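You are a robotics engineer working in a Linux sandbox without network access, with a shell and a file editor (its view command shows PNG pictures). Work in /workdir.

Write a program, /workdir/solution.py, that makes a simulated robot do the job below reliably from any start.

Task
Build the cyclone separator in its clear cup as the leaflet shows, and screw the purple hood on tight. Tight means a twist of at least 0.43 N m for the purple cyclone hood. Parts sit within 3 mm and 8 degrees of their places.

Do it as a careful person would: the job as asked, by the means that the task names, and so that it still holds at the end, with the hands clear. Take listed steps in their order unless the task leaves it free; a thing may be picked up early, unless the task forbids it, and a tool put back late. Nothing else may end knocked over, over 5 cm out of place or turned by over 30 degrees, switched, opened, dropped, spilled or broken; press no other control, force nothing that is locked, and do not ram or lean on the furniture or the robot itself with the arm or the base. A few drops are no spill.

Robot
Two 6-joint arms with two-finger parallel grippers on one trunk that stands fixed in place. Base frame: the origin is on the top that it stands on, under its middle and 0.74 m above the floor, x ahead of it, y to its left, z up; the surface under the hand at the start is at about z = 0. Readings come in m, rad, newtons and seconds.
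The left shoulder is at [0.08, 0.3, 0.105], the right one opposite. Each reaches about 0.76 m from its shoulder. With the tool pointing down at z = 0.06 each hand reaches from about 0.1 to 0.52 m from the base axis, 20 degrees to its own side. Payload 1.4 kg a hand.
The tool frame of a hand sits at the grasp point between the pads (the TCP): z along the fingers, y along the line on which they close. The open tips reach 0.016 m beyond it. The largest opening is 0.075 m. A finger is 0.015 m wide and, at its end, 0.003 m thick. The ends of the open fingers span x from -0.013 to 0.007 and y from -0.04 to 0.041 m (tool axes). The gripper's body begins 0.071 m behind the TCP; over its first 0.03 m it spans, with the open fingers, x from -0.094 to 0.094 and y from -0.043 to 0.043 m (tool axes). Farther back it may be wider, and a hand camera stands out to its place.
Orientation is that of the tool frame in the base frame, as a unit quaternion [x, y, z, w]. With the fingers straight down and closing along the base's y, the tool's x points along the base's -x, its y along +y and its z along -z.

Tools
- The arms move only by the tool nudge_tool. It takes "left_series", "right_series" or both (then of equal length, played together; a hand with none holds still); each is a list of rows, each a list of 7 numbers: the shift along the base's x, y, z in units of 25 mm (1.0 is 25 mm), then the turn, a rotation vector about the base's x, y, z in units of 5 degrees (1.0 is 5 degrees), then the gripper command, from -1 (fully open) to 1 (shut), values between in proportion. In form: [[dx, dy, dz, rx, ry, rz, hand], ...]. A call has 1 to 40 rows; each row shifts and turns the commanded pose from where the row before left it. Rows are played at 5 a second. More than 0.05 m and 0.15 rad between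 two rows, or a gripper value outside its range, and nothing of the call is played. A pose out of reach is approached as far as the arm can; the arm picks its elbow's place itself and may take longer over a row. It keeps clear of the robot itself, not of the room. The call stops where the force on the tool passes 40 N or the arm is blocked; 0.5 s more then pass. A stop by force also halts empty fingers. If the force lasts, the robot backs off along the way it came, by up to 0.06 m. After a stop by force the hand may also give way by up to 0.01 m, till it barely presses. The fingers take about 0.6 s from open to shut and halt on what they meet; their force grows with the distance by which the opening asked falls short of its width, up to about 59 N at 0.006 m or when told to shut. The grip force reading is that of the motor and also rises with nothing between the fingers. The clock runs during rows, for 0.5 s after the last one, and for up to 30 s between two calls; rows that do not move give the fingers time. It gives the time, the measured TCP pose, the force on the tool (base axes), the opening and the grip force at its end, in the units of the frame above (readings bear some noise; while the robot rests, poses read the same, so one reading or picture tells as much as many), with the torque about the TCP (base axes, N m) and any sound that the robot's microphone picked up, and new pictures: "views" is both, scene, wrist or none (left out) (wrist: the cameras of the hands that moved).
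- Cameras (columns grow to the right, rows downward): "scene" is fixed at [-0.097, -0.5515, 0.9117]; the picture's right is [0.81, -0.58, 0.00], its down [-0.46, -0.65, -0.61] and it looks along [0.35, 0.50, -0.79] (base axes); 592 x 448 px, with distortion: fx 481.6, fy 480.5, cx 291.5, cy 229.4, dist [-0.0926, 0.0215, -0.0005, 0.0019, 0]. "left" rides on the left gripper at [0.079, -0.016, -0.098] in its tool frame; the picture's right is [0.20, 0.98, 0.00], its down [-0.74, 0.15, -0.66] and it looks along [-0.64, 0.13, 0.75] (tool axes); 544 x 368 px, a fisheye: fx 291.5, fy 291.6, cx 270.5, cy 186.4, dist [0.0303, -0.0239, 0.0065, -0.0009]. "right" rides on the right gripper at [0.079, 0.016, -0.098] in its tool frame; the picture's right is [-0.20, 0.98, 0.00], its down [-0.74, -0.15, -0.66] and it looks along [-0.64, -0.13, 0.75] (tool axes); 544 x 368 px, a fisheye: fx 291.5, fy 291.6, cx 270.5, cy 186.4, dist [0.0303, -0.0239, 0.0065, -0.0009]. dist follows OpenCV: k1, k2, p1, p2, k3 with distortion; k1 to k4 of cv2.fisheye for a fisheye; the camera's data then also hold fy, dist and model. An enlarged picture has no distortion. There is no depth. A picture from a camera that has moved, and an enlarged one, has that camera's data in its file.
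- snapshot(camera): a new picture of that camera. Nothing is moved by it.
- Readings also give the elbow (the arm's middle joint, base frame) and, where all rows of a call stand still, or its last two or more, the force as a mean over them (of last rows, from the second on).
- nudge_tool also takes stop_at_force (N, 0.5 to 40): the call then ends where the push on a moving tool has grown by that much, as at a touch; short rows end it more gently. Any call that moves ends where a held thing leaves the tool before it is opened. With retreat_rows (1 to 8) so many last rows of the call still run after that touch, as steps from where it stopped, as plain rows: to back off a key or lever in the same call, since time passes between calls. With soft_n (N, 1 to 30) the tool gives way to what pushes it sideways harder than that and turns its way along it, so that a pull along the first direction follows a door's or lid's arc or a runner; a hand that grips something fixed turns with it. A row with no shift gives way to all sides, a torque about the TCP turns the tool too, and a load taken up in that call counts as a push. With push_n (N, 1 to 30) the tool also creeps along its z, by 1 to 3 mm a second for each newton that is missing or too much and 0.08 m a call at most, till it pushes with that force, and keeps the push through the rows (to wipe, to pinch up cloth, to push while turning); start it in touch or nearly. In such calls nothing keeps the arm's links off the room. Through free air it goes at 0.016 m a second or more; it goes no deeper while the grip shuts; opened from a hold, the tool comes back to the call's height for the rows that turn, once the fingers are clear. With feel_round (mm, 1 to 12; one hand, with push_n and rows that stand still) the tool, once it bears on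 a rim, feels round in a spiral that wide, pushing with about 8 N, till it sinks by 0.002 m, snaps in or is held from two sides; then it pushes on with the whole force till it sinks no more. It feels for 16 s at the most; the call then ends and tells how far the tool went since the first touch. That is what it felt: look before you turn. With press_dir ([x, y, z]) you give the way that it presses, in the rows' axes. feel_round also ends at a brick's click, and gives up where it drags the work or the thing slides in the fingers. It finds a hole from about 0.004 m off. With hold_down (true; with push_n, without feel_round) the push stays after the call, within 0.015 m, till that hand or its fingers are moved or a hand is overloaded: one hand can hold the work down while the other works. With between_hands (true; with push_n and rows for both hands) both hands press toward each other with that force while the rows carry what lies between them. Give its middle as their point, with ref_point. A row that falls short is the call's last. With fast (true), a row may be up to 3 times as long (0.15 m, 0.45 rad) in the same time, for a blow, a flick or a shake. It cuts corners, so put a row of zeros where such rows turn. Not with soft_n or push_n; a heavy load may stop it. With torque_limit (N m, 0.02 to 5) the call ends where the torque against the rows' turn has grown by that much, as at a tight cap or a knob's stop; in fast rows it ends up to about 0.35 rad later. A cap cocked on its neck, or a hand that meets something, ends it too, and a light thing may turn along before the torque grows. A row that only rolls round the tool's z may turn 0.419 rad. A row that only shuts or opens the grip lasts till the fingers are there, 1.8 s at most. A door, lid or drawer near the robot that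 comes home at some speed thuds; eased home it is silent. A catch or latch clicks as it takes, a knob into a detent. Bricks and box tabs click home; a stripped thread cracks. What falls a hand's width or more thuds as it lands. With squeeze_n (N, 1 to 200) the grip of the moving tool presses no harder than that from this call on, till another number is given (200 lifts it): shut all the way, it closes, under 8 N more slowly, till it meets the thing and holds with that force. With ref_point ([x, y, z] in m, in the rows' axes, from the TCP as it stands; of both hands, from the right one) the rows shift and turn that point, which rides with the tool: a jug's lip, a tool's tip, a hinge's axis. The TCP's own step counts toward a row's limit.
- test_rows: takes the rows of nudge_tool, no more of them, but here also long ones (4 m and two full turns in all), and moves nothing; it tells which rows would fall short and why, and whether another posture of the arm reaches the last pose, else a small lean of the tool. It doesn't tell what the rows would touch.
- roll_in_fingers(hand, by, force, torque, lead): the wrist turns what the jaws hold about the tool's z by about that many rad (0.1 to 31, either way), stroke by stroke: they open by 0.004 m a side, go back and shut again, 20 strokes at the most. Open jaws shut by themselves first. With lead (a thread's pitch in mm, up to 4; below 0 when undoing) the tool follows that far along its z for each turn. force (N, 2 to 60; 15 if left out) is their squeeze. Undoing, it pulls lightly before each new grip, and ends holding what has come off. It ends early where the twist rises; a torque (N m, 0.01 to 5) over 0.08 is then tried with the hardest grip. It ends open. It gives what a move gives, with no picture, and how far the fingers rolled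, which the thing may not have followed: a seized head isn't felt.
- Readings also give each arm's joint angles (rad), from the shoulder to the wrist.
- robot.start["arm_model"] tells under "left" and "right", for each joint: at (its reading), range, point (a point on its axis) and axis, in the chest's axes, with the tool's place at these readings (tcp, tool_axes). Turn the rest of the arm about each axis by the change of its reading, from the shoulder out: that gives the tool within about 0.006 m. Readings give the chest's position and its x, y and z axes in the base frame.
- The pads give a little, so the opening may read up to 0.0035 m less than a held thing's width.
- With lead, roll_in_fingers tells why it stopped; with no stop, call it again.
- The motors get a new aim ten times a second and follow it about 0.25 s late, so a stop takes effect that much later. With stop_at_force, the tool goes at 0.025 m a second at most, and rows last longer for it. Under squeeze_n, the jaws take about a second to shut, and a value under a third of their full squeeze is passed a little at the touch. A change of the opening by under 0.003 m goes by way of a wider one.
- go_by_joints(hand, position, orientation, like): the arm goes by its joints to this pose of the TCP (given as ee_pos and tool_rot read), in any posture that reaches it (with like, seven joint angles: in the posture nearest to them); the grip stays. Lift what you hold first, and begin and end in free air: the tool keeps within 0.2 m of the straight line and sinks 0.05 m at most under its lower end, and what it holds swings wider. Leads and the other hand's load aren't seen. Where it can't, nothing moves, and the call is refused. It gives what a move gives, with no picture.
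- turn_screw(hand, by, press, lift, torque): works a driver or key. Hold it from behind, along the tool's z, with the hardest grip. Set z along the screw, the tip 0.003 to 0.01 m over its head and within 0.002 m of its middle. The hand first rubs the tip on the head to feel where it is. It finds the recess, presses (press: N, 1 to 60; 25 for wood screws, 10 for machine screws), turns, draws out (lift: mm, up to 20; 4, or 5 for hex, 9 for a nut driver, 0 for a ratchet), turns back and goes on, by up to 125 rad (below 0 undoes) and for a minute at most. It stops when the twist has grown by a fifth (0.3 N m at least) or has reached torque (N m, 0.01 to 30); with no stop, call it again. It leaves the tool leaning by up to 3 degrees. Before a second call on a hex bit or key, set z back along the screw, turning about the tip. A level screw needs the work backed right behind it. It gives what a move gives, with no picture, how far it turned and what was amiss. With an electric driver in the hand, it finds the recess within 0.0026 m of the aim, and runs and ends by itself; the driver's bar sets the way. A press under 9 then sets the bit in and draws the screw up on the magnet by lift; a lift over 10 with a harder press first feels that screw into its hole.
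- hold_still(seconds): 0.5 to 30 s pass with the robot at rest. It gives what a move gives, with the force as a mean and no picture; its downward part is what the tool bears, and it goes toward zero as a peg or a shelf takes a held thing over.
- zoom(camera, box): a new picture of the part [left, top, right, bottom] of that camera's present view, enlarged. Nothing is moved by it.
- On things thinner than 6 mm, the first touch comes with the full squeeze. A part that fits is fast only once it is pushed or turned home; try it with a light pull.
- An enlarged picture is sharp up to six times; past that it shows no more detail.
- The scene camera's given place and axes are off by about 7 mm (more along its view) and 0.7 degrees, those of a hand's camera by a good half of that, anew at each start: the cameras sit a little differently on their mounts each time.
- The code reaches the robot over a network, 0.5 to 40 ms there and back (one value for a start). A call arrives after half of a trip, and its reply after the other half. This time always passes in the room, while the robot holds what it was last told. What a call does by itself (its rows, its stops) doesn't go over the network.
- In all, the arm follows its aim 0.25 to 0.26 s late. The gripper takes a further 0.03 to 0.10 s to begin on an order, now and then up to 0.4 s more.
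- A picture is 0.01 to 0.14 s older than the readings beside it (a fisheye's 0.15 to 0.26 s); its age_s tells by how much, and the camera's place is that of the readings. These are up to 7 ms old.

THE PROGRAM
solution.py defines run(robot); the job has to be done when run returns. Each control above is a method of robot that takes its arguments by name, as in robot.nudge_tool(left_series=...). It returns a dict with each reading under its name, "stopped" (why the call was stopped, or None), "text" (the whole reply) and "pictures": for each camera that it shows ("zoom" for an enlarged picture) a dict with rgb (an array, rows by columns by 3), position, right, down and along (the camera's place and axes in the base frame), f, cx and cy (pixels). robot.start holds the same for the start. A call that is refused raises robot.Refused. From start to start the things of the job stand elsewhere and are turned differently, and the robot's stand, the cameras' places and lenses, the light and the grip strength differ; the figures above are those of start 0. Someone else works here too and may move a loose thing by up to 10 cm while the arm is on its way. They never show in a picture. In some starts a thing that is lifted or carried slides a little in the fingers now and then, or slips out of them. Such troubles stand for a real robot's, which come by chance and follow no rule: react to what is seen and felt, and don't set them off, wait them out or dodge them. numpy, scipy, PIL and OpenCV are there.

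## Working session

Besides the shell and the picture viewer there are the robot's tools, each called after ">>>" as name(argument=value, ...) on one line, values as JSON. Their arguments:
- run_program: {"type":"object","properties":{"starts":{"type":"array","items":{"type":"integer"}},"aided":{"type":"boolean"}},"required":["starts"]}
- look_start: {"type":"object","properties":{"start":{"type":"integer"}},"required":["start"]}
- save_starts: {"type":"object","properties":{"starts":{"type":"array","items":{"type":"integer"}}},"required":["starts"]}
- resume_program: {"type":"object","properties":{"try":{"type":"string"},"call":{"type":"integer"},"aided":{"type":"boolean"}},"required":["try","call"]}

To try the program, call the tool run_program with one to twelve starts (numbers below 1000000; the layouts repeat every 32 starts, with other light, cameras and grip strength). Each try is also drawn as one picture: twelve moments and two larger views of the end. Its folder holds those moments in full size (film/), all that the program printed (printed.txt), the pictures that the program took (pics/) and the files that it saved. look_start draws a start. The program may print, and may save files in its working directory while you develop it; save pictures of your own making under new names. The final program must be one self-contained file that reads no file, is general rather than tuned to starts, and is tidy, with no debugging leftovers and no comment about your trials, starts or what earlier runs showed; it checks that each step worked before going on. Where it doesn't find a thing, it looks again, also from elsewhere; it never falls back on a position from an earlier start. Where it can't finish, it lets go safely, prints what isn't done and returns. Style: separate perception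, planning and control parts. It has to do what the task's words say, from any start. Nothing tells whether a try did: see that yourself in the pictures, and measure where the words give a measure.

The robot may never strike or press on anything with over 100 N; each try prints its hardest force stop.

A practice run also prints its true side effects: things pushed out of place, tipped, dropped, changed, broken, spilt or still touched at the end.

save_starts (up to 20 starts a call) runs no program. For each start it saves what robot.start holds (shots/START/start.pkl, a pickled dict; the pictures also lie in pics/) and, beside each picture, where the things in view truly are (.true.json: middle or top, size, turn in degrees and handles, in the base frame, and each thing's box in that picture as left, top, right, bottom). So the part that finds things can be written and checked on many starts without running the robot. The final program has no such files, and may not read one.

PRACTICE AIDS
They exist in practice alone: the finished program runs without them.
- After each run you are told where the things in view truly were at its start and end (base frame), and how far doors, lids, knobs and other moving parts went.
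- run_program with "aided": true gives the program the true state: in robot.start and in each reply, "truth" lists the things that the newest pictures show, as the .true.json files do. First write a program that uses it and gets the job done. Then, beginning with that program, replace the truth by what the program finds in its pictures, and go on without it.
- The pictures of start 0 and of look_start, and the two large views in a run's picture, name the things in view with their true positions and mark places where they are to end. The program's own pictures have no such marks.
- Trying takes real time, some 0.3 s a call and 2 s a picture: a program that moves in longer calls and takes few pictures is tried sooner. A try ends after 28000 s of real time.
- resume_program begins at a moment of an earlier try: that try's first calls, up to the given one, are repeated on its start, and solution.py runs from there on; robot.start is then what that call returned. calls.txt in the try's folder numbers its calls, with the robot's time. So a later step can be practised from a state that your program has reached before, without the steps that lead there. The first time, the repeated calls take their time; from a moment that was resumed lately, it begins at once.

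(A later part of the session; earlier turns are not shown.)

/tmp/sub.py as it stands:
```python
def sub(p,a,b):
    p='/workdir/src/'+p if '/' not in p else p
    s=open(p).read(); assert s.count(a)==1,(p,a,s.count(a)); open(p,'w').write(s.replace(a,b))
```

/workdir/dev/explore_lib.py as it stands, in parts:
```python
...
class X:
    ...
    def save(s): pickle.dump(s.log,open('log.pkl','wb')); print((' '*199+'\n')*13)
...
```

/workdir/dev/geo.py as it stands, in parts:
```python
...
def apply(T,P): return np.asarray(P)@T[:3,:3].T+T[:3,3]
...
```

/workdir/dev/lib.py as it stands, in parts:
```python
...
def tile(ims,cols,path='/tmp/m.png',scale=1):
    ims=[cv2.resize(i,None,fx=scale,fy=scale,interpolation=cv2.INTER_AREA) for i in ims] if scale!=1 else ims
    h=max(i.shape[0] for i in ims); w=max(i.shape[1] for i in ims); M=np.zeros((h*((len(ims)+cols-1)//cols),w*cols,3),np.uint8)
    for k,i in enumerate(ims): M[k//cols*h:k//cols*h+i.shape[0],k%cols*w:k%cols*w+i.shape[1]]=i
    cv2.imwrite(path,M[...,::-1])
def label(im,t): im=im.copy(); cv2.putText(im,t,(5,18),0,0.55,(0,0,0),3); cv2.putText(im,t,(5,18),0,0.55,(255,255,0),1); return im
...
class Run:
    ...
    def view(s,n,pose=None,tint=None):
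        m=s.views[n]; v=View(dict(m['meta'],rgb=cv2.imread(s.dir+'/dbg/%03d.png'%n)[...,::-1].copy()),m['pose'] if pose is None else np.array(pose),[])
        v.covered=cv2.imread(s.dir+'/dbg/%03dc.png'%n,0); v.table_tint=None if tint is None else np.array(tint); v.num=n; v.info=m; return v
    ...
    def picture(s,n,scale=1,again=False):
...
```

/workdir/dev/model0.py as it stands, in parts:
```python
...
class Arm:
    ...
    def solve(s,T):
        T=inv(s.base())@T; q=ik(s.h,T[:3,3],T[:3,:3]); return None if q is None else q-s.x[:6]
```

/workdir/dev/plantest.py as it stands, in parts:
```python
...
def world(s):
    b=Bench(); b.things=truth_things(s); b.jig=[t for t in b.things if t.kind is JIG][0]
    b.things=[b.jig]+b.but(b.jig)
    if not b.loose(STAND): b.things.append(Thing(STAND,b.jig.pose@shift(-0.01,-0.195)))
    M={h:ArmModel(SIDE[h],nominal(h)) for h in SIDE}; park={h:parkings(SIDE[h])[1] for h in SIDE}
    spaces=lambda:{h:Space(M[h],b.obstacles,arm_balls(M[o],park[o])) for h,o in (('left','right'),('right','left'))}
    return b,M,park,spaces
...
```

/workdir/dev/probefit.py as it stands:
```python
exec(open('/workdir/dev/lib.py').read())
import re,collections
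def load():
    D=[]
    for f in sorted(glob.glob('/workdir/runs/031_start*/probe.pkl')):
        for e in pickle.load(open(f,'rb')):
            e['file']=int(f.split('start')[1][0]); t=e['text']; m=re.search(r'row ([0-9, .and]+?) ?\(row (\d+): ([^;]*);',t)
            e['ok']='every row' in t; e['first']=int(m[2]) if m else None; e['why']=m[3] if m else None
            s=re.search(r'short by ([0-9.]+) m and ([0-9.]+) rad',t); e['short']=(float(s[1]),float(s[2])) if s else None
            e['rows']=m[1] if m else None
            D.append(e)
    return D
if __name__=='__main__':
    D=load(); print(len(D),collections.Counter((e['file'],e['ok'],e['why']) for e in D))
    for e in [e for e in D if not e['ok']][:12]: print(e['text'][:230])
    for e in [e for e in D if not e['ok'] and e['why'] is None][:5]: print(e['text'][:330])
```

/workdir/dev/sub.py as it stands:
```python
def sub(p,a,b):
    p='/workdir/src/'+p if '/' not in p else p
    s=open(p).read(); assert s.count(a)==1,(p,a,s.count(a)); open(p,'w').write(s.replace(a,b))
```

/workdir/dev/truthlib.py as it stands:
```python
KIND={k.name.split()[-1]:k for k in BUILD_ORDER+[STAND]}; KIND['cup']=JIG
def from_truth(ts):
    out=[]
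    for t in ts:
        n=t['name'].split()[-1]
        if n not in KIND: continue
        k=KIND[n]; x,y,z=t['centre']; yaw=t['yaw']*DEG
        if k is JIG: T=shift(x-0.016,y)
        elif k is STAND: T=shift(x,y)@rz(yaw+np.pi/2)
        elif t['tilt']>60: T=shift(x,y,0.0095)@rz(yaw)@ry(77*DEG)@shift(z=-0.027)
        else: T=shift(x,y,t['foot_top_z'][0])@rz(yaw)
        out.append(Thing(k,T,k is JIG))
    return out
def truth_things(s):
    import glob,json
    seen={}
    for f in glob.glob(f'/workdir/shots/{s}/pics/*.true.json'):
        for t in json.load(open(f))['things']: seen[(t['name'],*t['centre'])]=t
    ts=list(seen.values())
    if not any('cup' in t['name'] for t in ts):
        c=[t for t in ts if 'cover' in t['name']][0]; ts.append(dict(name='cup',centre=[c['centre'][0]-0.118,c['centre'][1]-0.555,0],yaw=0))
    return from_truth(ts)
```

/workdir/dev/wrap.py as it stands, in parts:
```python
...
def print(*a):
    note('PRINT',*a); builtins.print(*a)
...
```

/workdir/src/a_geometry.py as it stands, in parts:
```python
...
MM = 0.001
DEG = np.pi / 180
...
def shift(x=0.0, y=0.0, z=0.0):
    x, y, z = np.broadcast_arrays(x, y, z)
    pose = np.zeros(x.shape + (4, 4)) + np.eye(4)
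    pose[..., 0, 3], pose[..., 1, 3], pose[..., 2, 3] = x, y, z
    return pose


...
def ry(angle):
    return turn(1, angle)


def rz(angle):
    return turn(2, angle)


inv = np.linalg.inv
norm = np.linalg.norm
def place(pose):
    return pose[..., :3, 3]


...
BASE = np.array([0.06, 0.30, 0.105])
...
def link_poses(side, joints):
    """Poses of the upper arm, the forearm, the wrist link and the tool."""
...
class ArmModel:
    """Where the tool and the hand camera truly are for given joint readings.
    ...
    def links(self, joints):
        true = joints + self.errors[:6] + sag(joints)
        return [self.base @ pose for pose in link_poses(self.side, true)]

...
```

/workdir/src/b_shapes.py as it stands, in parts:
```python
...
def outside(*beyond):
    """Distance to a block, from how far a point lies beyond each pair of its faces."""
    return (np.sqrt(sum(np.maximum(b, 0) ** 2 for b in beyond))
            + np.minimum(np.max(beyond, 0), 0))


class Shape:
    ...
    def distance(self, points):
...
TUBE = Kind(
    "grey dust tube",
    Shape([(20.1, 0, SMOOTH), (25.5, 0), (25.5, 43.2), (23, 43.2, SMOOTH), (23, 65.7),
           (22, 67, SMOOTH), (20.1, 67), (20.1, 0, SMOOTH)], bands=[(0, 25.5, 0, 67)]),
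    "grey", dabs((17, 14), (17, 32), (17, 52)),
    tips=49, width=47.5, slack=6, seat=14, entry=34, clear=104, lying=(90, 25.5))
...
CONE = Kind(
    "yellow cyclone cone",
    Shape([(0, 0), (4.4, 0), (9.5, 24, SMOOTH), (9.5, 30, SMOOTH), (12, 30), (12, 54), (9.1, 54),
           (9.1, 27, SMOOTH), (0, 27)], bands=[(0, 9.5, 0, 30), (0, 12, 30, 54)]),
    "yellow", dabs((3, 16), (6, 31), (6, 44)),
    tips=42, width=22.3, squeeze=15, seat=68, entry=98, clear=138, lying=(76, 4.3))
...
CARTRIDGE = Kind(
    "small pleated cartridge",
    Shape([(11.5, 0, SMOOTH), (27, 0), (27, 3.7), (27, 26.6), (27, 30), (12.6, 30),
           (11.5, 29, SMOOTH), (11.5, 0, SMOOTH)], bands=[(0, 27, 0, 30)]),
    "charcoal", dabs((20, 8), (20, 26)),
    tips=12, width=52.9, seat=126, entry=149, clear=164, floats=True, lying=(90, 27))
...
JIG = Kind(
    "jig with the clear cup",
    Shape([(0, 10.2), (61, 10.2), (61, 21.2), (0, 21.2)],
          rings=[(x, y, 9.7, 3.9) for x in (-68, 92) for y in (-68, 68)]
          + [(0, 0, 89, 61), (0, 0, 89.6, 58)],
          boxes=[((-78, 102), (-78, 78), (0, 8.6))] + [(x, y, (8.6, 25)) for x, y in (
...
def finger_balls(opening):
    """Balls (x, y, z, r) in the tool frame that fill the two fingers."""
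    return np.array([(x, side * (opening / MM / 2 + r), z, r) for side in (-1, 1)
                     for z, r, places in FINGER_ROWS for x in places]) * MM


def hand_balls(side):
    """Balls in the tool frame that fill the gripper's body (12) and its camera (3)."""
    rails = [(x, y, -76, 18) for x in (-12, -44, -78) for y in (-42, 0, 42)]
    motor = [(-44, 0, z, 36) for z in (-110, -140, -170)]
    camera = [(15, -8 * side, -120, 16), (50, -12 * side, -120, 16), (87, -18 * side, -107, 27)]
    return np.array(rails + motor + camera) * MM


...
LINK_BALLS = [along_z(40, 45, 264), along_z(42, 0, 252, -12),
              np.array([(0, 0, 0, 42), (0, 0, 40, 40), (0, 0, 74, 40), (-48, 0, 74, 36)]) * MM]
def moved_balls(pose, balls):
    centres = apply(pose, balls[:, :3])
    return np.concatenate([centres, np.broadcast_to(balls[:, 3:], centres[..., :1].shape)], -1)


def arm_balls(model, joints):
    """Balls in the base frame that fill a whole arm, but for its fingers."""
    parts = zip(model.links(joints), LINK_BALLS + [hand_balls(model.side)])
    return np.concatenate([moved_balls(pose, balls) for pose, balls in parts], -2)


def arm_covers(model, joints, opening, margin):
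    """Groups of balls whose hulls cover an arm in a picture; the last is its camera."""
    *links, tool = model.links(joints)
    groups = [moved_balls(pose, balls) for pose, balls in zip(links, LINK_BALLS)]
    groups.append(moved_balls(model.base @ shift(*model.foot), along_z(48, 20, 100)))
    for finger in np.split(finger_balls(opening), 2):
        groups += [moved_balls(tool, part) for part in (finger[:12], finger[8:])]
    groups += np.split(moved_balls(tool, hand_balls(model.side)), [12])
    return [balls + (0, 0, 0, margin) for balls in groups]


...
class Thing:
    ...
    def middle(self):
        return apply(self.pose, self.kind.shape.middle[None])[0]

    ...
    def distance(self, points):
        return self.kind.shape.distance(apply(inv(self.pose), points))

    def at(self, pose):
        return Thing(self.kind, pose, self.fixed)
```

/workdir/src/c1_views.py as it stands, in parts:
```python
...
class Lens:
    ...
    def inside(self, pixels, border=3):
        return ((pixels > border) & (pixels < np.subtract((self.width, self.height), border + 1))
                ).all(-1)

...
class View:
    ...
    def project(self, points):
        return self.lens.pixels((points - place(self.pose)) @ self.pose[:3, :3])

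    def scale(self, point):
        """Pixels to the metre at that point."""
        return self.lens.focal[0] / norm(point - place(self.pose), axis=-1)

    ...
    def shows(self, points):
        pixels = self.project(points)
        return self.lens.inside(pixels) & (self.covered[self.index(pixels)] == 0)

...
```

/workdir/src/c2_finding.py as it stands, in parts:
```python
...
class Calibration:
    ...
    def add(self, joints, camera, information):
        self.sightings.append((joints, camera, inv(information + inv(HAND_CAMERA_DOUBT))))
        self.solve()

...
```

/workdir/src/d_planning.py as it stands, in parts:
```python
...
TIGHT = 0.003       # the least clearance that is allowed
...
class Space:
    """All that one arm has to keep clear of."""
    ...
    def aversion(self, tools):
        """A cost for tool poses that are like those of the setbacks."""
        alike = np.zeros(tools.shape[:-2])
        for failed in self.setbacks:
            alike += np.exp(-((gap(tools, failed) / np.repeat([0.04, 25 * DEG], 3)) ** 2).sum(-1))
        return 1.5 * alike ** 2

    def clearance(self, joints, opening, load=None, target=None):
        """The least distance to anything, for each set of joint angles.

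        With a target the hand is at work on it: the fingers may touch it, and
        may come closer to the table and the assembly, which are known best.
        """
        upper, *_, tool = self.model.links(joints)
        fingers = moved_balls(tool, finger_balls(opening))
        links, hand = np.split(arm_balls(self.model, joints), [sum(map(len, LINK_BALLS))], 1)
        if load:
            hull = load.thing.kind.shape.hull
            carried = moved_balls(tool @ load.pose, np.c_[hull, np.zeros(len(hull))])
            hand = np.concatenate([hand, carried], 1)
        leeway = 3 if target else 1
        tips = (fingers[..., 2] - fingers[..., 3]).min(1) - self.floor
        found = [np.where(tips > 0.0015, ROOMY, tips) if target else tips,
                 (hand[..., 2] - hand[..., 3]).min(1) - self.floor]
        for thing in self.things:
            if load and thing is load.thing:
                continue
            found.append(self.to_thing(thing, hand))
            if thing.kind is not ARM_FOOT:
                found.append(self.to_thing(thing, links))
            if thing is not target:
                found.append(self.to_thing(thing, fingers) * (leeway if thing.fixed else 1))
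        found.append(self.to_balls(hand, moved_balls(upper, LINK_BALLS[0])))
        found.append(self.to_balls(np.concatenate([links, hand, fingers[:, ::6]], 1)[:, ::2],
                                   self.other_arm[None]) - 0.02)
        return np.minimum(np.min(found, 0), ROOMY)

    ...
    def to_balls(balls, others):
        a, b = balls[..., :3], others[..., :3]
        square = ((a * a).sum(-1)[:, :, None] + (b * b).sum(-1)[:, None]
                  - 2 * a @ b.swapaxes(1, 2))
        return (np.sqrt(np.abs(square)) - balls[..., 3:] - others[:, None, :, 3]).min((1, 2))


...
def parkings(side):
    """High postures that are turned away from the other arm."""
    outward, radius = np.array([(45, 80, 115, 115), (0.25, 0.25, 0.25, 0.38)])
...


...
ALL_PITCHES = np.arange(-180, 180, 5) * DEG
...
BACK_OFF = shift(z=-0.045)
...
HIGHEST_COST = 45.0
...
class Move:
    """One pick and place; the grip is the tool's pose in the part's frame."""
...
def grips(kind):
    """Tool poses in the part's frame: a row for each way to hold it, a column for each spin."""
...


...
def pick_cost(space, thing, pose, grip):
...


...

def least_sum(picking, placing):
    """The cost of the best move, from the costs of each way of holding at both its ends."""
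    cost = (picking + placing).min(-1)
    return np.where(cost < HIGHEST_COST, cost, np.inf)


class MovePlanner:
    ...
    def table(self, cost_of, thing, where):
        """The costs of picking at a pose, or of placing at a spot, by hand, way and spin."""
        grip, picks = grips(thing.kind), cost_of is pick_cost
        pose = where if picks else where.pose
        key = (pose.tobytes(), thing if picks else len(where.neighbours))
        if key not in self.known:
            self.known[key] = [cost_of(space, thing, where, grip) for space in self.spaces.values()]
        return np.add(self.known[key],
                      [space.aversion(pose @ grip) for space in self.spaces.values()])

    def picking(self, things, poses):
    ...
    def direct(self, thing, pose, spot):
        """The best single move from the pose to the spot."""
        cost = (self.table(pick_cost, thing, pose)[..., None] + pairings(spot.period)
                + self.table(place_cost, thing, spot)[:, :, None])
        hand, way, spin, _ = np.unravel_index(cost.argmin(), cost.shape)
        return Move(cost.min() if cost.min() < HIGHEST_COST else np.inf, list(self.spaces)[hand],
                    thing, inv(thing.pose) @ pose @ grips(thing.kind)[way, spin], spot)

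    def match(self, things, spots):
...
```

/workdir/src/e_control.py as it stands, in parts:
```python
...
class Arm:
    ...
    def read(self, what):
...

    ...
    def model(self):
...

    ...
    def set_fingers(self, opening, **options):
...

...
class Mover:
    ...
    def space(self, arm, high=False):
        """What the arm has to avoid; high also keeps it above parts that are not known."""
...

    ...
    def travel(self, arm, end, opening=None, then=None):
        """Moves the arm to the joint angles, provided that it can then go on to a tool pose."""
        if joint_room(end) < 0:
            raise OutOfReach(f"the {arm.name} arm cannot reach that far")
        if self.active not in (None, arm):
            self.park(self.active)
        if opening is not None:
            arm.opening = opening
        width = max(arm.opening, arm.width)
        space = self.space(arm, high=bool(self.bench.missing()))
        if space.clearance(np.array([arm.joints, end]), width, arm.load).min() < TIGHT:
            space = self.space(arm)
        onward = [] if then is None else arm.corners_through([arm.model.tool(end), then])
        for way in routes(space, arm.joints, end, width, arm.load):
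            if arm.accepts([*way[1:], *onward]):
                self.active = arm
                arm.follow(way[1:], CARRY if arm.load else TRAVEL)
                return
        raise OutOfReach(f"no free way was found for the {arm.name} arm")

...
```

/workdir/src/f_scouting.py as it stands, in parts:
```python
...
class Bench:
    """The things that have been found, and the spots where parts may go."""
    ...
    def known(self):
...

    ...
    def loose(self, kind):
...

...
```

```bash
cd /workdir; cat > /tmp/p4.py <<'E'
exec(open('/workdir/dev/lib.py').read())
from scipy.optimize import least_squares
import collections
z=np.load('/tmp/probe.npz'); Q,S=z['Q'],z['S']
keep=((S>0)&(S<0.012))|((np.r_[S[1:],0]>0)&(S==0))|((np.arange(len(S))%25==0)&(S==0)); Q,S=Q[keep],S[keep]
up,fo,wr,tool=link_poses(-1,Q); bad=S>0; B=BASE*(1,-1,0); print(len(Q))
l1=shift(*B)@rz(Q[:,0])
FR=np.stack([inv(up)@tool,inv(l1)@tool,inv(shift(*B))@tool,tool],1)   # tool in: upper, turret, foot, base frames
def seg(P,a,b):
    d=b-a; t=np.clip(((P-a)*d).sum(-1)/((d*d).sum(-1)+1e-12),0,1); return norm(P-a-t[...,None]*d,axis=-1)
# hand: mirrored balls (x,y,z,r) and single ones
M=np.array([(0,40,12,4),(-2,43,-13,6),(-8,50,-48,14),(-80,50,-52,14),(-38,42,-15,5),(-5,42,-78,18),(-80,42,-78,18),(-3,46,-30,9),(-60,45,-32,8),(-44,50,-55,14)],float)
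N=np.array([(-5,0,-78,18),(-80,0,-78,18),(-44,0,-110,36),(-44,0,-160,36),(50,12,-120,16),(90,8,-105,18),(90,28,-105,18),(80,8,-125,18),(80,28,-125,18)],float)
# body: frame, a, b, r
C=[(0,(0,0,0),(0,0,264),38),(0,(0,-10,0),(0,10,0),48),(2,(0,0,0),(0,0,70),48),(2,(20,-90,10),(20,90,10),25),(2,(-20,-90,10),(-20,90,10),25),(3,(0,0,60),(-160,0,540),30),(3,(0,0,0),(0,0,40),52),(1,(0,0,60),(20,0,105),40)]
fr=np.array([c[0] for c in C]); C0=np.array([(*c[1],*c[2],c[3]) for c in C],float)
p0=np.r_[M.ravel(),N.ravel(),C0.ravel()]
def un(p):
    p=p*MM; m=p[:M.size].reshape(-1,4); n=p[M.size:M.size+N.size].reshape(-1,4); return np.vstack([m,m*(1,-1,1,1),n]),p[M.size+N.size:].reshape(-1,7)
def alld(p):
    H,c=un(p); return np.array([seg(apply(FR[:,f],H[:,:3]),k[:3],k[3:6])-k[6]-H[:,3] for f,k in zip(fr,c)])
def fit(p,its=14):
  for it in range(its):
    D=alld(p); o=D.min(2).argmin(0); b=D.min(0).argmin(1); d=D.min((0,2))*1000
    act=np.where(bad|(d<6))[0]; T=FR[act,fr[o[act]]]; oa,ba,bd,Sa=o[act],b[act],bad[act],S[act]
    def dist(p):
        H,c=un(p); P=np.einsum('nij,nj->ni',T[:,:3,:3],H[ba,:3])+T[:,:3,3]; k=c[oa]; return (seg(P,k[:,:3],k[:,3:6])-k[:,6]-H[ba,3])*1000
    def res(q):
        d=dist(q); return np.r_[np.where(bd,np.maximum(d+0.5,0)+0.1*(d+(Sa*1000-3)),np.minimum(d-0.5,0)),0.05*(q-p0),0.3*(q-p)]
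    e=np.where(bad,d,-d)
    if it%4==0 or it==its-1: print(it,'bad: d>0 %.3f >2 %.3f >5 %.3f | ok: d<0 %d <-2 %d <-5 %d'%((d[bad]>0).mean(),(d[bad]>2).mean(),(d[bad]>5).mean(),(d[~bad]<0).sum(),(d[~bad]<-2).sum(),(d[~bad]<-5).sum()),flush=True)
    p=least_squares(res,p,loss='soft_l1',f_scale=2,max_nfev=4).x
  return p,o,b,d
p,o,b,d=fit(p0.copy(),25); H,c=un(p); print((H[list(range(len(M)))+list(range(2*len(M),len(H)))]*1000).round()); print(np.c_[fr,c*1000].round())
for k,n in collections.Counter((int(i),int(j)) for i,j in zip(o[bad],b[bad])).most_common(24):
    m=bad&(o==k[0])&(b==k[1]); print(k,n,np.percentile(d[m],[5,50,95]).round(1))
np.save('/tmp/p4.npy',p)
E
time python3 /tmp/p4.py
```

```text
17851
0 bad: d>0 0.198 >2 0.156 >5 0.123 | ok: d<0 2473 <-2 1989 <-5 1341
4 bad: d>0 0.282 >2 0.211 >5 0.147 | ok: d<0 1283 <-2 704 <-5 332
8 bad: d>0 0.242 >2 0.124 >5 0.027 | ok: d<0 2038 <-2 1769 <-5 1419
12 bad: d>0 0.127 >2 0.036 >5 0.004 | ok: d<0 1034 <-2 514 <-5 199
16 bad: d>0 0.150 >2 0.040 >5 0.005 | ok: d<0 707 <-2 186 <-5 33
20 bad: d>0 0.150 >2 0.038 >5 0.005 | ok: d<0 686 <-2 177 <-5 28
24 bad: d>0 0.148 >2 0.039 >5 0.004 | ok: d<0 691 <-2 174 <-5 23
[[   2.   38.    8.    5.]
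 [   4.   42.  -10.    3.]
 [   0.   53.  -50.    8.]
 [ -83.   51.  -63.   15.]
 [ -27.   36.  -19.   13.]
 [  -1.   56.  -65.    9.]
 [ -73.   39.  -72.   17.]
 [   1.   45.  -29.    7.]
 [ -56.   49.  -49.   11.]
 [ -43.   32.  -68.   31.]
 [  -4.   -2.  -79.   19.]
 [ -72.   14.  -76.   25.]
 [ -45.    1. -109.   32.]
 [ -74.  -26. -153.   40.]
 [  69.   12. -106.    8.]
 [  86.   20. -114.   15.]
 [  81.   38.  -96.   -6.]
 [ 101.   14. -102.   -0.]
 [  94.   38. -103.   -4.]]
[[   0.   29.  -99.   11.   49.  -53.  270.   -4.]
 [   0.  -20.   -5.  119.   -3.    1.   -1.   49.]
 [   2.  -13.   -1.    2.    7.   -6.   66.   42.]
 [   2.   15.  -82.   42.   17.   86.   43.   26.]
 [   2.   -9.  -84.   39.  -13.   89.   37.   30.]
 [   3.   13.   -4.   64. -159.    2.  541.   19.]
 [   3.   21.   -7.    5.   -2.   -3.   74.   39.]
 [   1.   -2.    1.   61.   15.    0.  107.   33.]]
(1, 27) 452 [-6.4 -2.6  1.7]
(1, 25) 230 [-6.3 -2.6  1.6]
(3, 10) 227 [-8.5 -2.5  3.6]
(1, 28) 189 [-7.1 -2.3  1.9]
(4, 10) 189 [-8.3 -2.5  4.4]
(1, 12) 172 [-7.  -3.2 -0. ]
(3, 0) 166 [-7.9 -2.6  2.9]
(1, 17) 158 [-6.3 -3.2  0.1]
(1, 2) 149 [-6.5 -2.8  0.2]
(1, 7) 127 [-7.  -2.9 -0. ]
(1, 15) 127 [-5.6 -2.4  0.6]
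(1, 11) 109 [-6.8 -3.3 -0.4]
(5, 3) 104 [-7.1 -2.3  0.6]
(4, 0) 100 [-9.4 -2.7  2.4]
(1, 5) 81 [-5.2 -2.3  1. ]
(1, 1) 70 [-6.2 -2.7  0.1]
(5, 13) 69 [-11.6  -3.9   0.7]
(5, 0) 61 [-7.5 -1.9  1.6]
(1, 10) 51 [-6.2 -2.8  0.1]
(1, 19) 43 [-5.8 -2.3  0.8]
(1, 26) 41 [-7.  -2.2  2.8]
(3, 11) 39 [-7.  -2.2  1.6]
(1, 9) 34 [-6.4 -2.4 -0.1]
(1, 24) 34 [-6.4 -2.1  1. ]
real	0m26.328s
user	0m39.722s
sys	0m0.354s
```

```bash
cd /workdir; cat > /tmp/p5.py <<'E'
exec(open('/workdir/dev/lib.py').read())
from scipy.optimize import least_squares
import collections
z=np.load('/tmp/probe.npz'); Q,S=z['Q'],z['S']
keep=((S>0)&(S<0.012))|((np.r_[S[1:],0]>0)&(S==0))|((np.arange(len(S))%25==0)&(S==0)); Q,S=Q[keep],S[keep]
up,fo,wr,tool=link_poses(-1,Q); bad=S>0; B=BASE*(1,-1,0); print(len(Q))
mast=shift(0,0,.06)@ry(-np.arctan2(160,480))
FR=np.stack([inv(up)@tool,inv(shift(*B))@tool,inv(mast)@tool,tool],1)
H0=np.vstack([finger_balls(0.075),hand_balls(-1)])*1000; nf=len(H0)-15
names=['f%d'%(i%(nf//2)) for i in range(nf)]+['rail']*9+['motor']*3+['stick']*2+['cam']
def un(p):
    H=H0.copy(); H[-1]=p[16:20]; H[-3:-1,3]+=p[20]; H[-6:-3,3]+=p[21]; H[-15:-6,3]+=p[22]
    lo=np.array([(0,0,p[0]),(-p[2],-p[3],0),(0,0,p[4]),(p[7],0,0),(p[10],0,0)])[[0,1,2,3,4]]
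    lo=np.array([(0,0,p[0]),(-p[2],-p[3],0),(0,0,0),(p[7],0,0),(p[10],0,0)]); hi=np.array([(0,0,264),(p[2],p[3],p[4]),(0,0,p[13]),(p[7],0,600),(p[10],0,p[11])])
    return H*MM,lo*MM,hi*MM,np.array([p[1],p[5],p[14],p[8],p[12]])*MM
fr=np.array([0,1,1,2,3])
p0=np.array([0,49,10,85,40,28,0, 5,20,0, 5,60,42, 65,42,0, 87,18,-107,20, 0,0,0.])
box=lambda P,lo,hi:outside(*np.moveaxis(np.maximum(lo-P,P-hi),-1,0))
def alld(p):
    H,lo,hi,r=un(p); return np.array([box(apply(FR[:,f],H[:,:3]),lo[i],hi[i])-r[i]-H[:,3] for i,f in enumerate(fr)])
def fit(p,its,free):
  for it in range(its):
    D=alld(p); o=D.min(2).argmin(0); b=D.min(0).argmin(1); d=D.min((0,2))*1000
    act=np.where(bad|(d<6))[0]; T=FR[act,fr[o[act]]]; oa,ba,bd,Sa=o[act],b[act],bad[act],S[act]
    def dist(p):
        H,lo,hi,r=un(p); P=np.einsum('nij,nj->ni',T[:,:3,:3],H[ba,:3])+T[:,:3,3]; return (box(P,lo[oa],hi[oa])-r[oa]-H[ba,3])*1000
    def res(q):
        d=dist(q); return np.r_[np.where(bd,np.maximum(d+0.5,0)+0.1*(d+(Sa*1000-3)),np.minimum(d-0.5,0)),np.where(free,0.05,100)*(q-p0),1*(q-p)]
    if it==its-1: print(it,'bad: d>0 %.3f >2 %.3f >5 %.3f | ok: d<0 %d <-2 %d <-5 %d'%((d[bad]>0).mean(),(d[bad]>2).mean(),(d[bad]>5).mean(),(d[~bad]<0).sum(),(d[~bad]<-2).sum(),(d[~bad]<-5).sum()),flush=True)
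    p=least_squares(res,p,loss='soft_l1',f_scale=2,max_nfev=4).x
  return p,o,b,d
free=np.ones(len(p0),bool); free[20:]=False
p,o,b,d=fit(p0.copy(),10,free); print(p.round(1))
nm=np.array(names)
for k,n in collections.Counter((int(i),names[j]) for i,j in zip(o[bad],b[bad])).most_common(24):
    m=(o==k[0])&(nm[b]==k[1]); print(k,n,np.percentile(d[m&bad],[5,50,95]).round(1),'ok<-3:',(d[m&~bad]<-3).sum())
E
time python3 /tmp/p5.py
```

```text
17851
9 bad: d>0 0.255 >2 0.125 >5 0.027 | ok: d<0 1071 <-2 586 <-5 150
[  -8.1   45.5   17.4   88.8   42.2   21.4   -0.     8.7   18.     0.     2.    62.2   44.4   65.    41.5   -0.    77.    19.5 -128.    22.3    0.    -0.     0. ]
(0, 'cam') 1005 [-8.9 -2.2  3.6] ok<-3: 146
(1, 'f0') 534 [-10.7  -2.5   5.1] ok<-3: 70
(0, 'f16') 368 [-8.7 -2.2  4.3] ok<-3: 18
(0, 'f12') 299 [-8.1 -2.3  2.2] ok<-3: 3
(3, 'f19') 172 [-11.9  -4.8   1.5] ok<-3: 6
(1, 'f1') 101 [-8.8 -3.7  2.8] ok<-3: 13
(0, 'rail') 100 [-5.4  0.2  5.7] ok<-3: 6
(0, 'f5') 100 [-6.9 -3.5  0.3] ok<-3: 0
(0, 'f17') 75 [-13.9  -8.   -1.5] ok<-3: 23
(0, 'f2') 74 [-7.7 -3.8 -0.2] ok<-3: 0
(0, 'f8') 65 [-6.8 -2.4  0.4] ok<-3: 0
(1, 'f2') 47 [-10.   -1.6   4.4] ok<-3: 5
(0, 'f18') 43 [-10.9  -7.5  -2.5] ok<-3: 10
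(3, 'f0') 42 [-5.9 -0.2  4.5] ok<-3: 0
(1, 'f12') 40 [-6.4 -0.3  4.6] ok<-3: 2
(0, 'f0') 40 [-5.5 -3.  -0.2] ok<-3: 0
(1, 'f19') 32 [-16.6  -8.2   6.2] ok<-3: 15
(1, 'f16') 32 [-7.9 -2.1  6.6] ok<-3: 2
(3, 'rail') 29 [-5.7  0.1  6.3] ok<-3: 1
(1, 'f5') 27 [-7.3 -1.6  2.9] ok<-3: 1
(0, 'f19') 24 [-9.3 -4.9 -1.3] ok<-3: 2
(1, 'f7') 24 [-10.1  -4.5   1.9] ok<-3: 3
(0, 'f13') 24 [-10.2  -5.6  -1.9] ok<-3: 3
(0, 'stick') 22 [-13.2  -2.1   6.2] ok<-3: 5
real	0m4.048s
user	0m5.133s
sys	0m0.439s
```

```bash
cd /workdir; cat > /tmp/e1.py <<'E'
exec(open('dev/sub.py').read())
sub('b_shapes.py','''def arm_covers(model,''','''def body_room(side, joints, opening):
    """About how far the hand is from where the robot halts it, to keep it off its own body."""
    upper, *_, tool = link_poses(side, joints)
    balls = np.vstack([finger_balls(opening), hand_balls(side)[:12],
                       np.array([77, -19 * side, -128, 22]) * MM])
    guards = [(upper @ shift(z=0.128), (0, 0, 136), 45.5),      # boxes: half sizes and margin
              (shift(*BASE * (1, side, 0)), (17, 89, 42), 21.5),
              (shift(0.002), (0, 0, 62), 44.5),
              (shift(0.029) @ ry(-18.4 * DEG), (0, 0, 650), 18)]
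    found = []
    for pose, half, margin in guards:
        beyond = np.abs(apply(inv(pose) @ tool, balls[:, :3])) - np.multiply(half, MM)
        found.append(outside(*np.moveaxis(beyond, -1, 0)) - balls[:, 3] - margin * MM)
    return np.min(found, (0, -1))


def arm_covers(model,''')
sub('d_planning.py','''        upper, *_, tool = self.model.links(joints)
        fingers''','''        tool = self.model.tool(joints)
        fingers''')
sub('d_planning.py','''        found.append(self.to_balls(hand, moved_balls(upper, LINK_BALLS[0])))
''','''        found.append(body_room(self.model.side, joints, opening) + 2 * TIGHT)
''')
E
python3 /tmp/e1.py; cat > /tmp/p6.py <<'E'
__name__='x'
exec(open('/workdir/dev/probefit.py').read())
z=np.load('/tmp/probe.npz'); Q,S,K=z['Q'],z['S'],z['K']
keep=((S>0)&(S<0.012))|((np.r_[S[1:],0]>0)&(S==0))|((np.arange(len(S))%25==0)&(S==0)); Q,S,K=Q[keep],S[keep],K[keep]
for s in (-1,1):
    m=K==s; d=body_room(s,Q[m],0.075)*1000; b=S[m]>0; print(np.percentile(d[b],[5,50,75,95,99,100]).round(1),(d[~b]<-3).sum(),(d[~b]<-6).sum(),(d[~b]<-10).sum())
E
python3 /tmp/p6.py
```

```text
[-9.7 -2.5  0.3  4.2  7.1 32. ] 260 70 16
[-9.  -2.7 -0.   3.7  5.8  7.9] 105 22 5
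```

```bash
cd /workdir; cat > /tmp/e2.py <<'E'
exec(open('dev/sub.py').read())
sub('d_planning.py','''def least_sum(picking, placing):
    """The cost of the best move, from the costs of each way of holding at both its ends."""
    cost = (picking + placing).min(-1)
    return np.where(cost < HIGHEST_COST, cost, np.inf)
''','''def least_sum(picking, placing):
    """The cost of the best move, from the costs of each way of holding at both its ends."""
    return (picking + placing).min(-1)
''')
sub('d_planning.py','''            self.known[key] = [cost_of(space, thing, where, grip) for space in self.spaces.values()]
        return np.add(self.known[key],
                      [space.aversion(pose @ grip) for space in self.spaces.values()])
''','''            costs = np.array([cost_of(space, thing, where, grip) for space in self.spaces.values()])
            self.known[key] = np.where(costs < HIGHEST_COST, costs, np.inf)
        return self.known[key] + [space.aversion(pose @ grip) for space in self.spaces.values()]
''')
sub('d_planning.py','''        return Move(cost.min() if cost.min() < HIGHEST_COST else np.inf, list(self.spaces)[hand],
                    thing, inv(thing.pose) @ pose @ grips(thing.kind)[way, spin], spot)
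''','''        grip = inv(thing.pose) @ pose @ grips(thing.kind)[way, spin]
        return Move(cost.min(), list(self.spaces)[hand], thing, grip, spot)
''')
sub('e_control.py','''        if opening is not None:
            arm.opening = opening
''','''        if opening not in (None, arm.opening):
            arm.set_fingers(opening)
''')
E
python3 /tmp/e2.py; cat > /tmp/near.py <<'E'
__name__='x'
exec(open('/workdir/dev/plantest.py').read())
b,M,park,spaces=world(9); b.things=[b.jig]
rng=np.random.default_rng(0)
for kind in (CONE,CARTRIDGE,TUBE):
  print(kind.name)
  for r in (80,90,100,115,130,150):
    row=[]
    for az in (-90,-75,-60,-45,-20,0,20,35,50,70,90,110):
        th=Thing(kind,shift(0.06+r*MM*np.cos(az*DEG),-0.3+r*MM*np.sin(az*DEG)))
        if min(t.distance(th.hull).min() for t in b.surroundings)<0.005: row.append('   .    '); continue
        b.things=[b.jig,th]; c=pick_cost(spaces()['right'],th,th.pose,grips(kind)); i=np.unravel_index(c.argmin(),c.shape)
        row.append('%4.0f/%-3d'%(min(c.min(),999),(c<45).sum()))
    print(r,*row)
E
python3 /tmp/near.py
```

```text
yellow cyclone cone
80    .        .        .      170/0     10/8     12/7     17/6     17/6     17/4      .        .        .    
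90    .        .        .       18/19     6/26     4/29     5/28     5/26     5/22     .        .        .    
100    .        .        .        4/50     3/51     3/58     3/55     3/47     3/35     .        .        .    
115   13/4      .        3/58     1/111    1/111    1/112    2/105    2/97     2/88     .       13/4      .    
130    4/52     4/70     1/164    1/169    1/167    1/171    1/157    1/142    1/132    1/52     4/46     2/69 
150    1/189    1/197    1/206    1/209    1/207    1/213    1/184    1/166    1/161    1/155    1/177    1/184
small pleated cartridge
80    .        .        .        .       10/3      8/12     8/9      .        .        .        .        .    
90    .        .        .        .        8/22     6/26     7/18     7/14     .        .        .        .    
100    .        .        .        9/14     6/42     4/42     5/29     5/23     .        .        .        .    
115    .        .        .        6/39     2/70     2/70     3/54     3/38     3/23     .        .        .    
130    .        .        .        2/113    1/133    1/133    1/100    1/78     2/50     .        .        .    
150    1/30     1/42     1/148    1/181    1/198    1/198    1/150    1/117    2/82     1/42     1/43     1/72 
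grey dust tube
80    .        .        .        .       10/5     26/4     22/2      .        .        .        .        .    
90    .        .        .        .        5/11     5/10     7/11     7/11     .        .        .        .    
100    .        .        .       15/14     4/32     3/30     3/32     3/31     .        .        .        .    
115    .        .        .        3/69     1/70     2/74     2/67     2/60     2/50     .        .        .    
130    .        .        2/117    1/150    1/142    1/155    1/136    1/122    1/118    .        .        .    
150    1/183    1/187    1/198    1/200    1/193    1/204    1/173    1/158    1/145    1/157    1/172    1/176
```

```bash
cd /workdir; cat > /tmp/near2.py <<'E'
exec(open('/workdir/dev/lib.py').read())
for run in ('30.137','29.105','27.73'):
    R=Run(run); v=R.views[60]; a=v['arms']['right']; M=ArmModel(-1,a['mount'],a['errors']); al=v['arms']['left']; ML=ArmModel(1,al['mount'],al['errors'])
    W=R.jig@inv(R.true_jig); b=Bench(); b.things=[t.at(W@t.pose) for t in truth_things(9)]; b.jig=[t for t in b.things if t.kind is JIG][0]; b.robot_base=shift(*place(W)[:2])
    th=min(b.loose(CONE),key=lambda t:norm(t.middle[:2]-(.086,-.421))); b.things=[t for t in b.things if t.kind is not CONE or t is th]
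    sp=Space(M,b.obstacles,arm_balls(ML,parkings(1)[1])); G=grips(CONE); c=pick_cost(sp,th,th.pose,G)
    print(run,(a['errors'][:6]/DEG).round(1),(c<45).sum())
    for k in np.argsort(c.ravel())[:8]:
        i,j=np.unravel_index(k,c.shape); q=M.solve(th.pose@G[i,j]); print('  cost %.1f pitch %.0f q'%(c[i,j],ALL_PITCHES[i]/DEG),(q/DEG).round(),'body %.1f'%(body_room(-1,q[None],0.046)[0]*1000),'backoff %.1f'%(body_room(-1,M.solve(th.pose@G[i,j]@BACK_OFF)[None],0.046)[0]*1000),'clear %.1f'%(sp.clearance(q[None],0.046,target=th)[0]*1000))
E
python3 /tmp/near2.py; grep "choose_move" runs/029_start105/notes.txt | sed -n 5,16p | cut -c1-170
```

```text
30.137 [ 0.3  0.6  0.4 -0.6  0.8 -2.5] 39
  cost 4.2 pitch -10 q [-77. -11. 132.  69.  90.   4.] body 7.8 backoff 23.9 clear 13.5
  cost 4.6 pitch -15 q [-77.  -6. 129.  71.  90.   4.] body 10.3 backoff 28.1 clear 16.3
  cost 5.6 pitch -10 q [-83. -11. 132.  69.  89.  13.] body 4.5 backoff 35.9 clear 10.5
  cost 5.6 pitch -5 q [-82. -17. 135.  67.  90.  14.] body 4.5 backoff 32.6 clear 9.6
  cost 5.9 pitch -15 q [-71.  -6. 130.  71.  93.  -5.] body 5.4 backoff 21.3 clear 11.4
  cost 6.4 pitch -15 q [-83.  -6. 130.  71.  88.  12.] body 4.6 backoff 38.8 clear 10.6
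  cost 6.9 pitch -15 q [-65.  -7. 131.  71.  95. -14.] body 4.0 backoff 19.5 clear 10.0
  cost 7.2 pitch -20 q [-64.  -2. 128.  73.  96. -12.] body 7.9 backoff 22.6 clear 13.9
29.105 [-0.1  0.5  0.2 -0.7  0.9 -2.1] 39
  cost 4.3 pitch -10 q [-77. -11. 132.  69.  90.   3.] body 7.1 backoff 23.3 clear 13.1
  cost 4.7 pitch -15 q [-77.  -6. 129.  72.  90.   3.] body 9.2 backoff 27.5 clear 15.2
  cost 6.2 pitch -15 q [-71.  -6. 130.  71.  92.  -5.] body 4.9 backoff 20.9 clear 10.9
  cost 6.6 pitch -10 q [-83. -12. 132.  69.  88.  13.] body 3.4 backoff 35.1 clear 9.4
  cost 6.6 pitch -5 q [-82. -17. 135.  67.  89.  14.] body 3.4 backoff 31.8 clear 8.7
  cost 6.8 pitch 25 q [-91. -45. 147.  64.  69. -53.] body 2.3 backoff 10.1 clear 7.6
  cost 7.1 pitch -15 q [-65.  -7. 131.  71.  94. -14.] body 3.7 backoff 19.3 clear 9.7
  cost 7.3 pitch -15 q [-83.  -6. 130.  71.  88.  12.] body 3.5 backoff 38.0 clear 9.5
27.73 [ 0.   0.5  0.5 -0.8  0.8 -2.1] 39
  cost 4.5 pitch -10 q [-77. -11. 132.  69.  90.   3.] body 6.8 backoff 23.0 clear 12.8
  cost 4.7 pitch -15 q [-77.  -6. 130.  71.  90.   3.] body 9.3 backoff 27.3 clear 15.3
  cost 6.3 pitch -5 q [-82. -17. 135.  67.  90.  14.] body 3.4 backoff 31.4 clear 9.0
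  cost 6.4 pitch -15 q [-71.  -6. 130.  71.  92.  -5.] body 4.7 backoff 20.7 clear 10.7
  cost 6.6 pitch -10 q [-83. -12. 132.  69.  89.  13.] body 3.5 backoff 34.8 clear 9.5
  cost 7.2 pitch -20 q [-64.  -2. 129.  73.  96. -13.] body 7.3 backoff 22.2 clear 13.3
  cost 7.3 pitch -15 q [-83.  -6. 130.  71.  88.  12.] body 3.6 backoff 37.8 clear 9.6
  cost 7.4 pitch -15 q [-65.  -7. 131.  71.  95. -14.] body 3.5 backoff 19.1 clear 9.5
 193.1 == choose_move 1s real 466 YELLOW CYCLONE CONE right cost 0.8 pitch 25 final True[-1 9 112 35 88 1][47 -7 110 59 106 47]
 229.5 == choose_move 2s real 538 YELLOW CYCLONE CONE right cost 1.4 pitch 15 final True[-75 -39 144 64 101 45][46 4 99 62 89 4]
 240.5 == choose_move 1s real 561 YELLOW CYCLONE CONE right cost 2.1 pitch 15 final True[-80 -36 142 67 77 -62][46 4 99 62 89 4]
 252.0 == choose_move 1s real 586 YELLOW CYCLONE CONE right cost 2.7 pitch 15 final True[-74 -35 142 69 105 77][46 4 99 62 89 4]
 263.5 == choose_move 2s real 614 YELLOW CYCLONE CONE right cost 4.8 pitch 15 final True[-80 -33 141 73 76 -93][46 4 99 62 89 4]
 276.4 == choose_move 2s real 642 YELLOW CYCLONE CONE right cost 6.6 pitch 5 final True[-88 -35 142 72 95 94][46 13 88 73 88 4]
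 290.4 == choose_move 1s real 668 YELLOW CYCLONE CONE right cost 3.2 pitch 20 final True[-85 -42 145 64 74 -52][46 -1 105 57 83 -11]
 326.3 == choose_move 1s real 744 YELLOW CYCLONE CONE right cost 0.5 pitch 20 final True[-52 -28 140 49 97 23][53 -15 116 60 96 25]
 360.6 == choose_move 1s real 817 YELLOW CYCLONE CONE left cost 1.2 pitch 40 final True[78 -12 136 14 81 -7][73 1 108 32 106 25]
 393.5 == choose_move 1s real 878 YELLOW CYCLONE CONE left cost 7.0 pitch 35 final True[85 5 119 19 86 -2][57 5 102 41 70 -26]
 422.8 == choose_move 0s real 964 YELLOW CYCLONE CONE right cost 7.2 pitch 30 final True[-32 -23 141 34 96 13][34 -16 119 59 64 -49]
 458.7 == choose_move 0s real 1041 BLUE VORTEX DISC right cost 0.1 pitch 20 final True[13 10 115 36 90 7][49 -8 106 62 90 7]
```

```bash
cd /workdir; grep -h DROP runs/030_start*/notes.txt | grep -v cone\ f | cut -c1-150; python3 - <<'E'
exec(open('/workdir/dev/lib.py').read())
ims=[]
for s,name in ((130,'skirt'),(131,'skirt'),(133,'hood'),(134,'tube'),(138,'shroud'),(137,'shroud')):
    R=Run('30.%d'%s); t0=[float(l.split()[0]) for l in open(R.dir+'/notes.txt') if 'DROP '+name in l][-1]
    best=None; W=R.jig@inv(R.true_jig)
    for v in R.views:
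        if v['clock']>t0 and v['clock']<t0+150:
            for t in v['truth']:
                if t['name'].endswith(name):
                    V=R.view(v['num']); p=apply(W,np.array([t['centre']]))[0]; px=V.project(p)
                    if V.lens.inside(px,40) and V.shows(p[None])[0] and (best is None or V.scale(p)>best[0]): best=(V.scale(p),V,px,t)
    sc,V,px,t=best; h=int(sc*0.1); im=cv2.getRectSubPix(V.picture['rgb'],(2*h,2*h),tuple(map(float,px)))
    ims.append(label(cv2.resize(im,(400,400),interpolation=cv2.INTER_CUBIC),'%d %s tilt %s v%d'%(s,name,t['tilt'],V.num)))
tile(ims,3)
E
```

```text
 176.1 DROP deck f0.24 from [138 318 143] -> deck [136 337 10] tilt 0; cone [-75 178 27] tilt 0;
 473.0 DROP cartridge f0.66 from [58 -109 159] -> cartridge [63 -99 27] tilt 90;
 642.6 DROP cartridge f0.16 from [158 -292 65] -> cartridge [157 -323 15] tilt 0;
 103.6 DROP tube f0.73 from [-30 30 117] -> tube [-151 193 26] tilt 90;
 223.6 DROP skirt f0.72 from [-20 25 163] -> skirt [-116 91 14] tilt 180;
 124.4 DROP skirt f0.41 from [-22 117 128] -> skirt [-41 162 14] tilt 0; cone [-51 165 26] tilt 25;
 107.1 DROP tube f0.11 from [-142 173 69] -> tube [-149 182 34] tilt 0;
 185.6 DROP shroud f0.75 from [-14 12 138] -> shroud [-4 3 87] tilt 6;
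 235.2 DROP deck f0.26 from [136 254 78] -> deck [138 278 10] tilt 0;
 538.0 DROP hood f0.72 from [71 -82 186] -> hood [209 -188 50] tilt 131;
 107.9 DROP tube f0.81 from [-9 6 112] -> tube [-13 12 54] tilt 72;
 148.6 DROP shroud f0.46 from [62 60 120] -> shroud [80 82 46] tilt 30;
 147.6 DROP shroud f0.63 from [5 30 164] -> shroud [28 191 25] tilt 180;
 184.4 DROP deck f0.24 from [237 305 145] -> deck [239 336 10] tilt 0;
  98.2 DROP tube f0.28 from [-133 86 134] -> tube [-133 88 34] tilt 0;
 184.3 DROP shroud f0.85 from [-2 -3 115] -> shroud [4 3 87] tilt 6;
```

View /tmp/m.png

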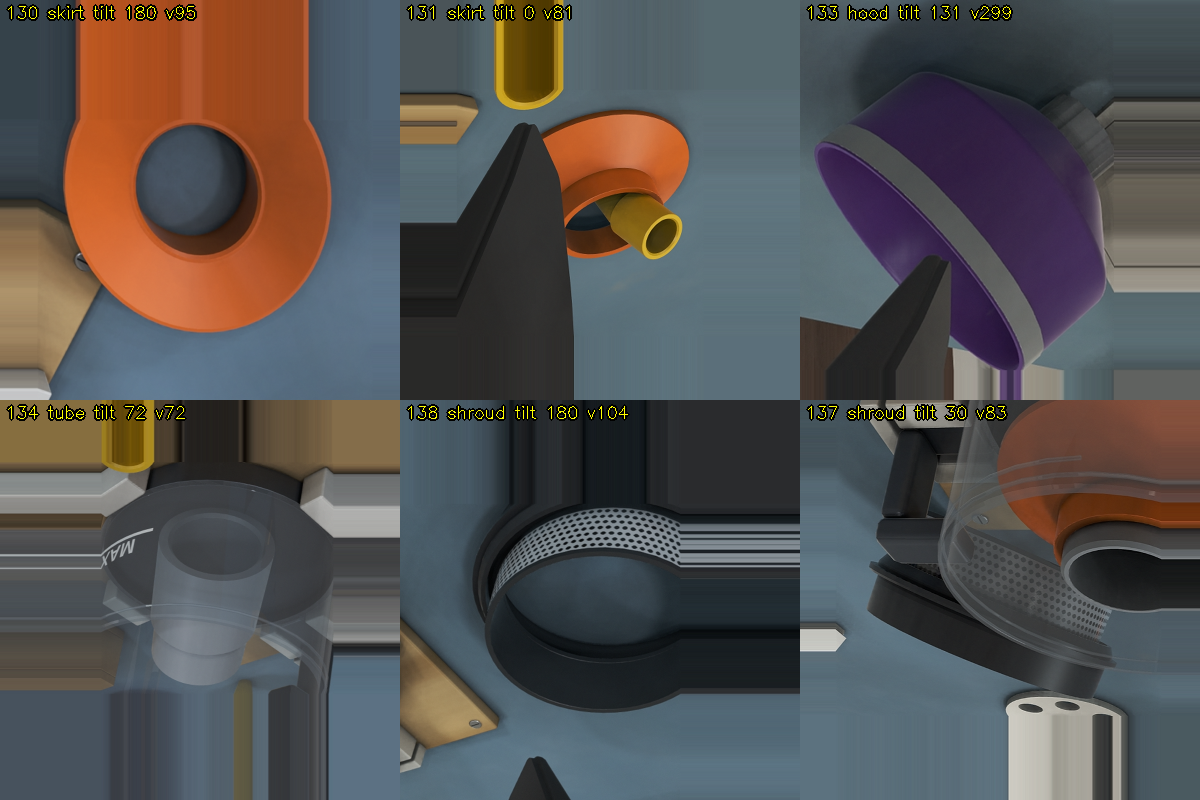

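```bash
cd /workdir; for s in 128 129 132 137 140 141 143; do echo "== $s"; grep -B5 "not seen to sit" runs/030_start$s/notes.txt | grep "seated\|inspect\|PRINT\|lower" | sed 's/measure_//' | cut -c1-170; done; grep -h "held thing left" runs/02[5-9]*/notes.txt runs/03*/notes.txt | grep PRINT | cut -c1-140
```

```text
== 128
== 129
 573.6 == lower 22s real 1146 True z 1.0
 578.2 #282 seated v217 0.2s cone sup 0.87 n 41 moved [-0.6 0.2 0.3 0.2 0.2 0.0] err[0.3 2.3 -1.5] tilt 0.6/0 true[261 81 95]
 578.2 == inspect 4s real 1155 None
 578.2 PRINT The yellow cyclone cone: it is not seen to sit right.
== 132
 653.6 == lower 24s real 1319 True z 0.5
 657.7 #350 seated v256 0.2s cone sup 0.83 n 75 moved [-0.7 -1.2 -0.2 0.2 1.3 -0.0] err[-0.5 -1.8 1.0] tilt 1.3/0 true[322 -53 95]
 657.7 == inspect 2s real 1331 None
 657.7 PRINT The yellow cyclone cone: it is not seen to sit right.
 742.6 == lower 19s real 1476 True z 0.8
 746.4 #382 seated v289 0.2s cone sup 0.85 n 46 moved [1.0 -0.1 0.0 0.3 0.4 -0.0] err[0.4 1.9 0.5] tilt 0.7/0 true[262 -17 95]
 746.4 == inspect 3s real 1485 None
 746.4 PRINT The yellow cyclone cone: it is not seen to sit right.
== 137
1027.0 == lower 12s real 2289 True z -0.7
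1030.7 #407 seated v306 0.3s cone sup 0.85 n 143 moved [0.5 -0.2 -0.8 0.6 0.4 -0.0] err[-0.6 -0.3 0.5] tilt 0.5/0 true[211 -68 95]
1030.7 == inspect 3s real 2295 None
1030.7 PRINT The yellow cyclone cone: it is not seen to sit right.
== 140
== 141
== 143
 176.3 PRINT The yellow cyclone cone: the left arm was stopped: stopped in row 5 (left hand): the held thing left the tool; the commanded po
 155.9 PRINT The mesh shroud: the left arm was stopped: stopped in row 8 (left hand): the held thing left the tool; the commanded pose is no
 139.1 PRINT The mesh shroud: the left arm was stopped: stopped in row 9 (left hand): the held thing left the tool; the commanded pose is no
 458.7 PRINT The small pleated cartridge: the right arm was stopped: stopped in row 9 (right hand): the held thing left the tool; the comman
 611.7 PRINT The yellow cyclone cone: the right arm was stopped: stopped in row 5 (right hand): the held thing left the tool; the commanded 
```

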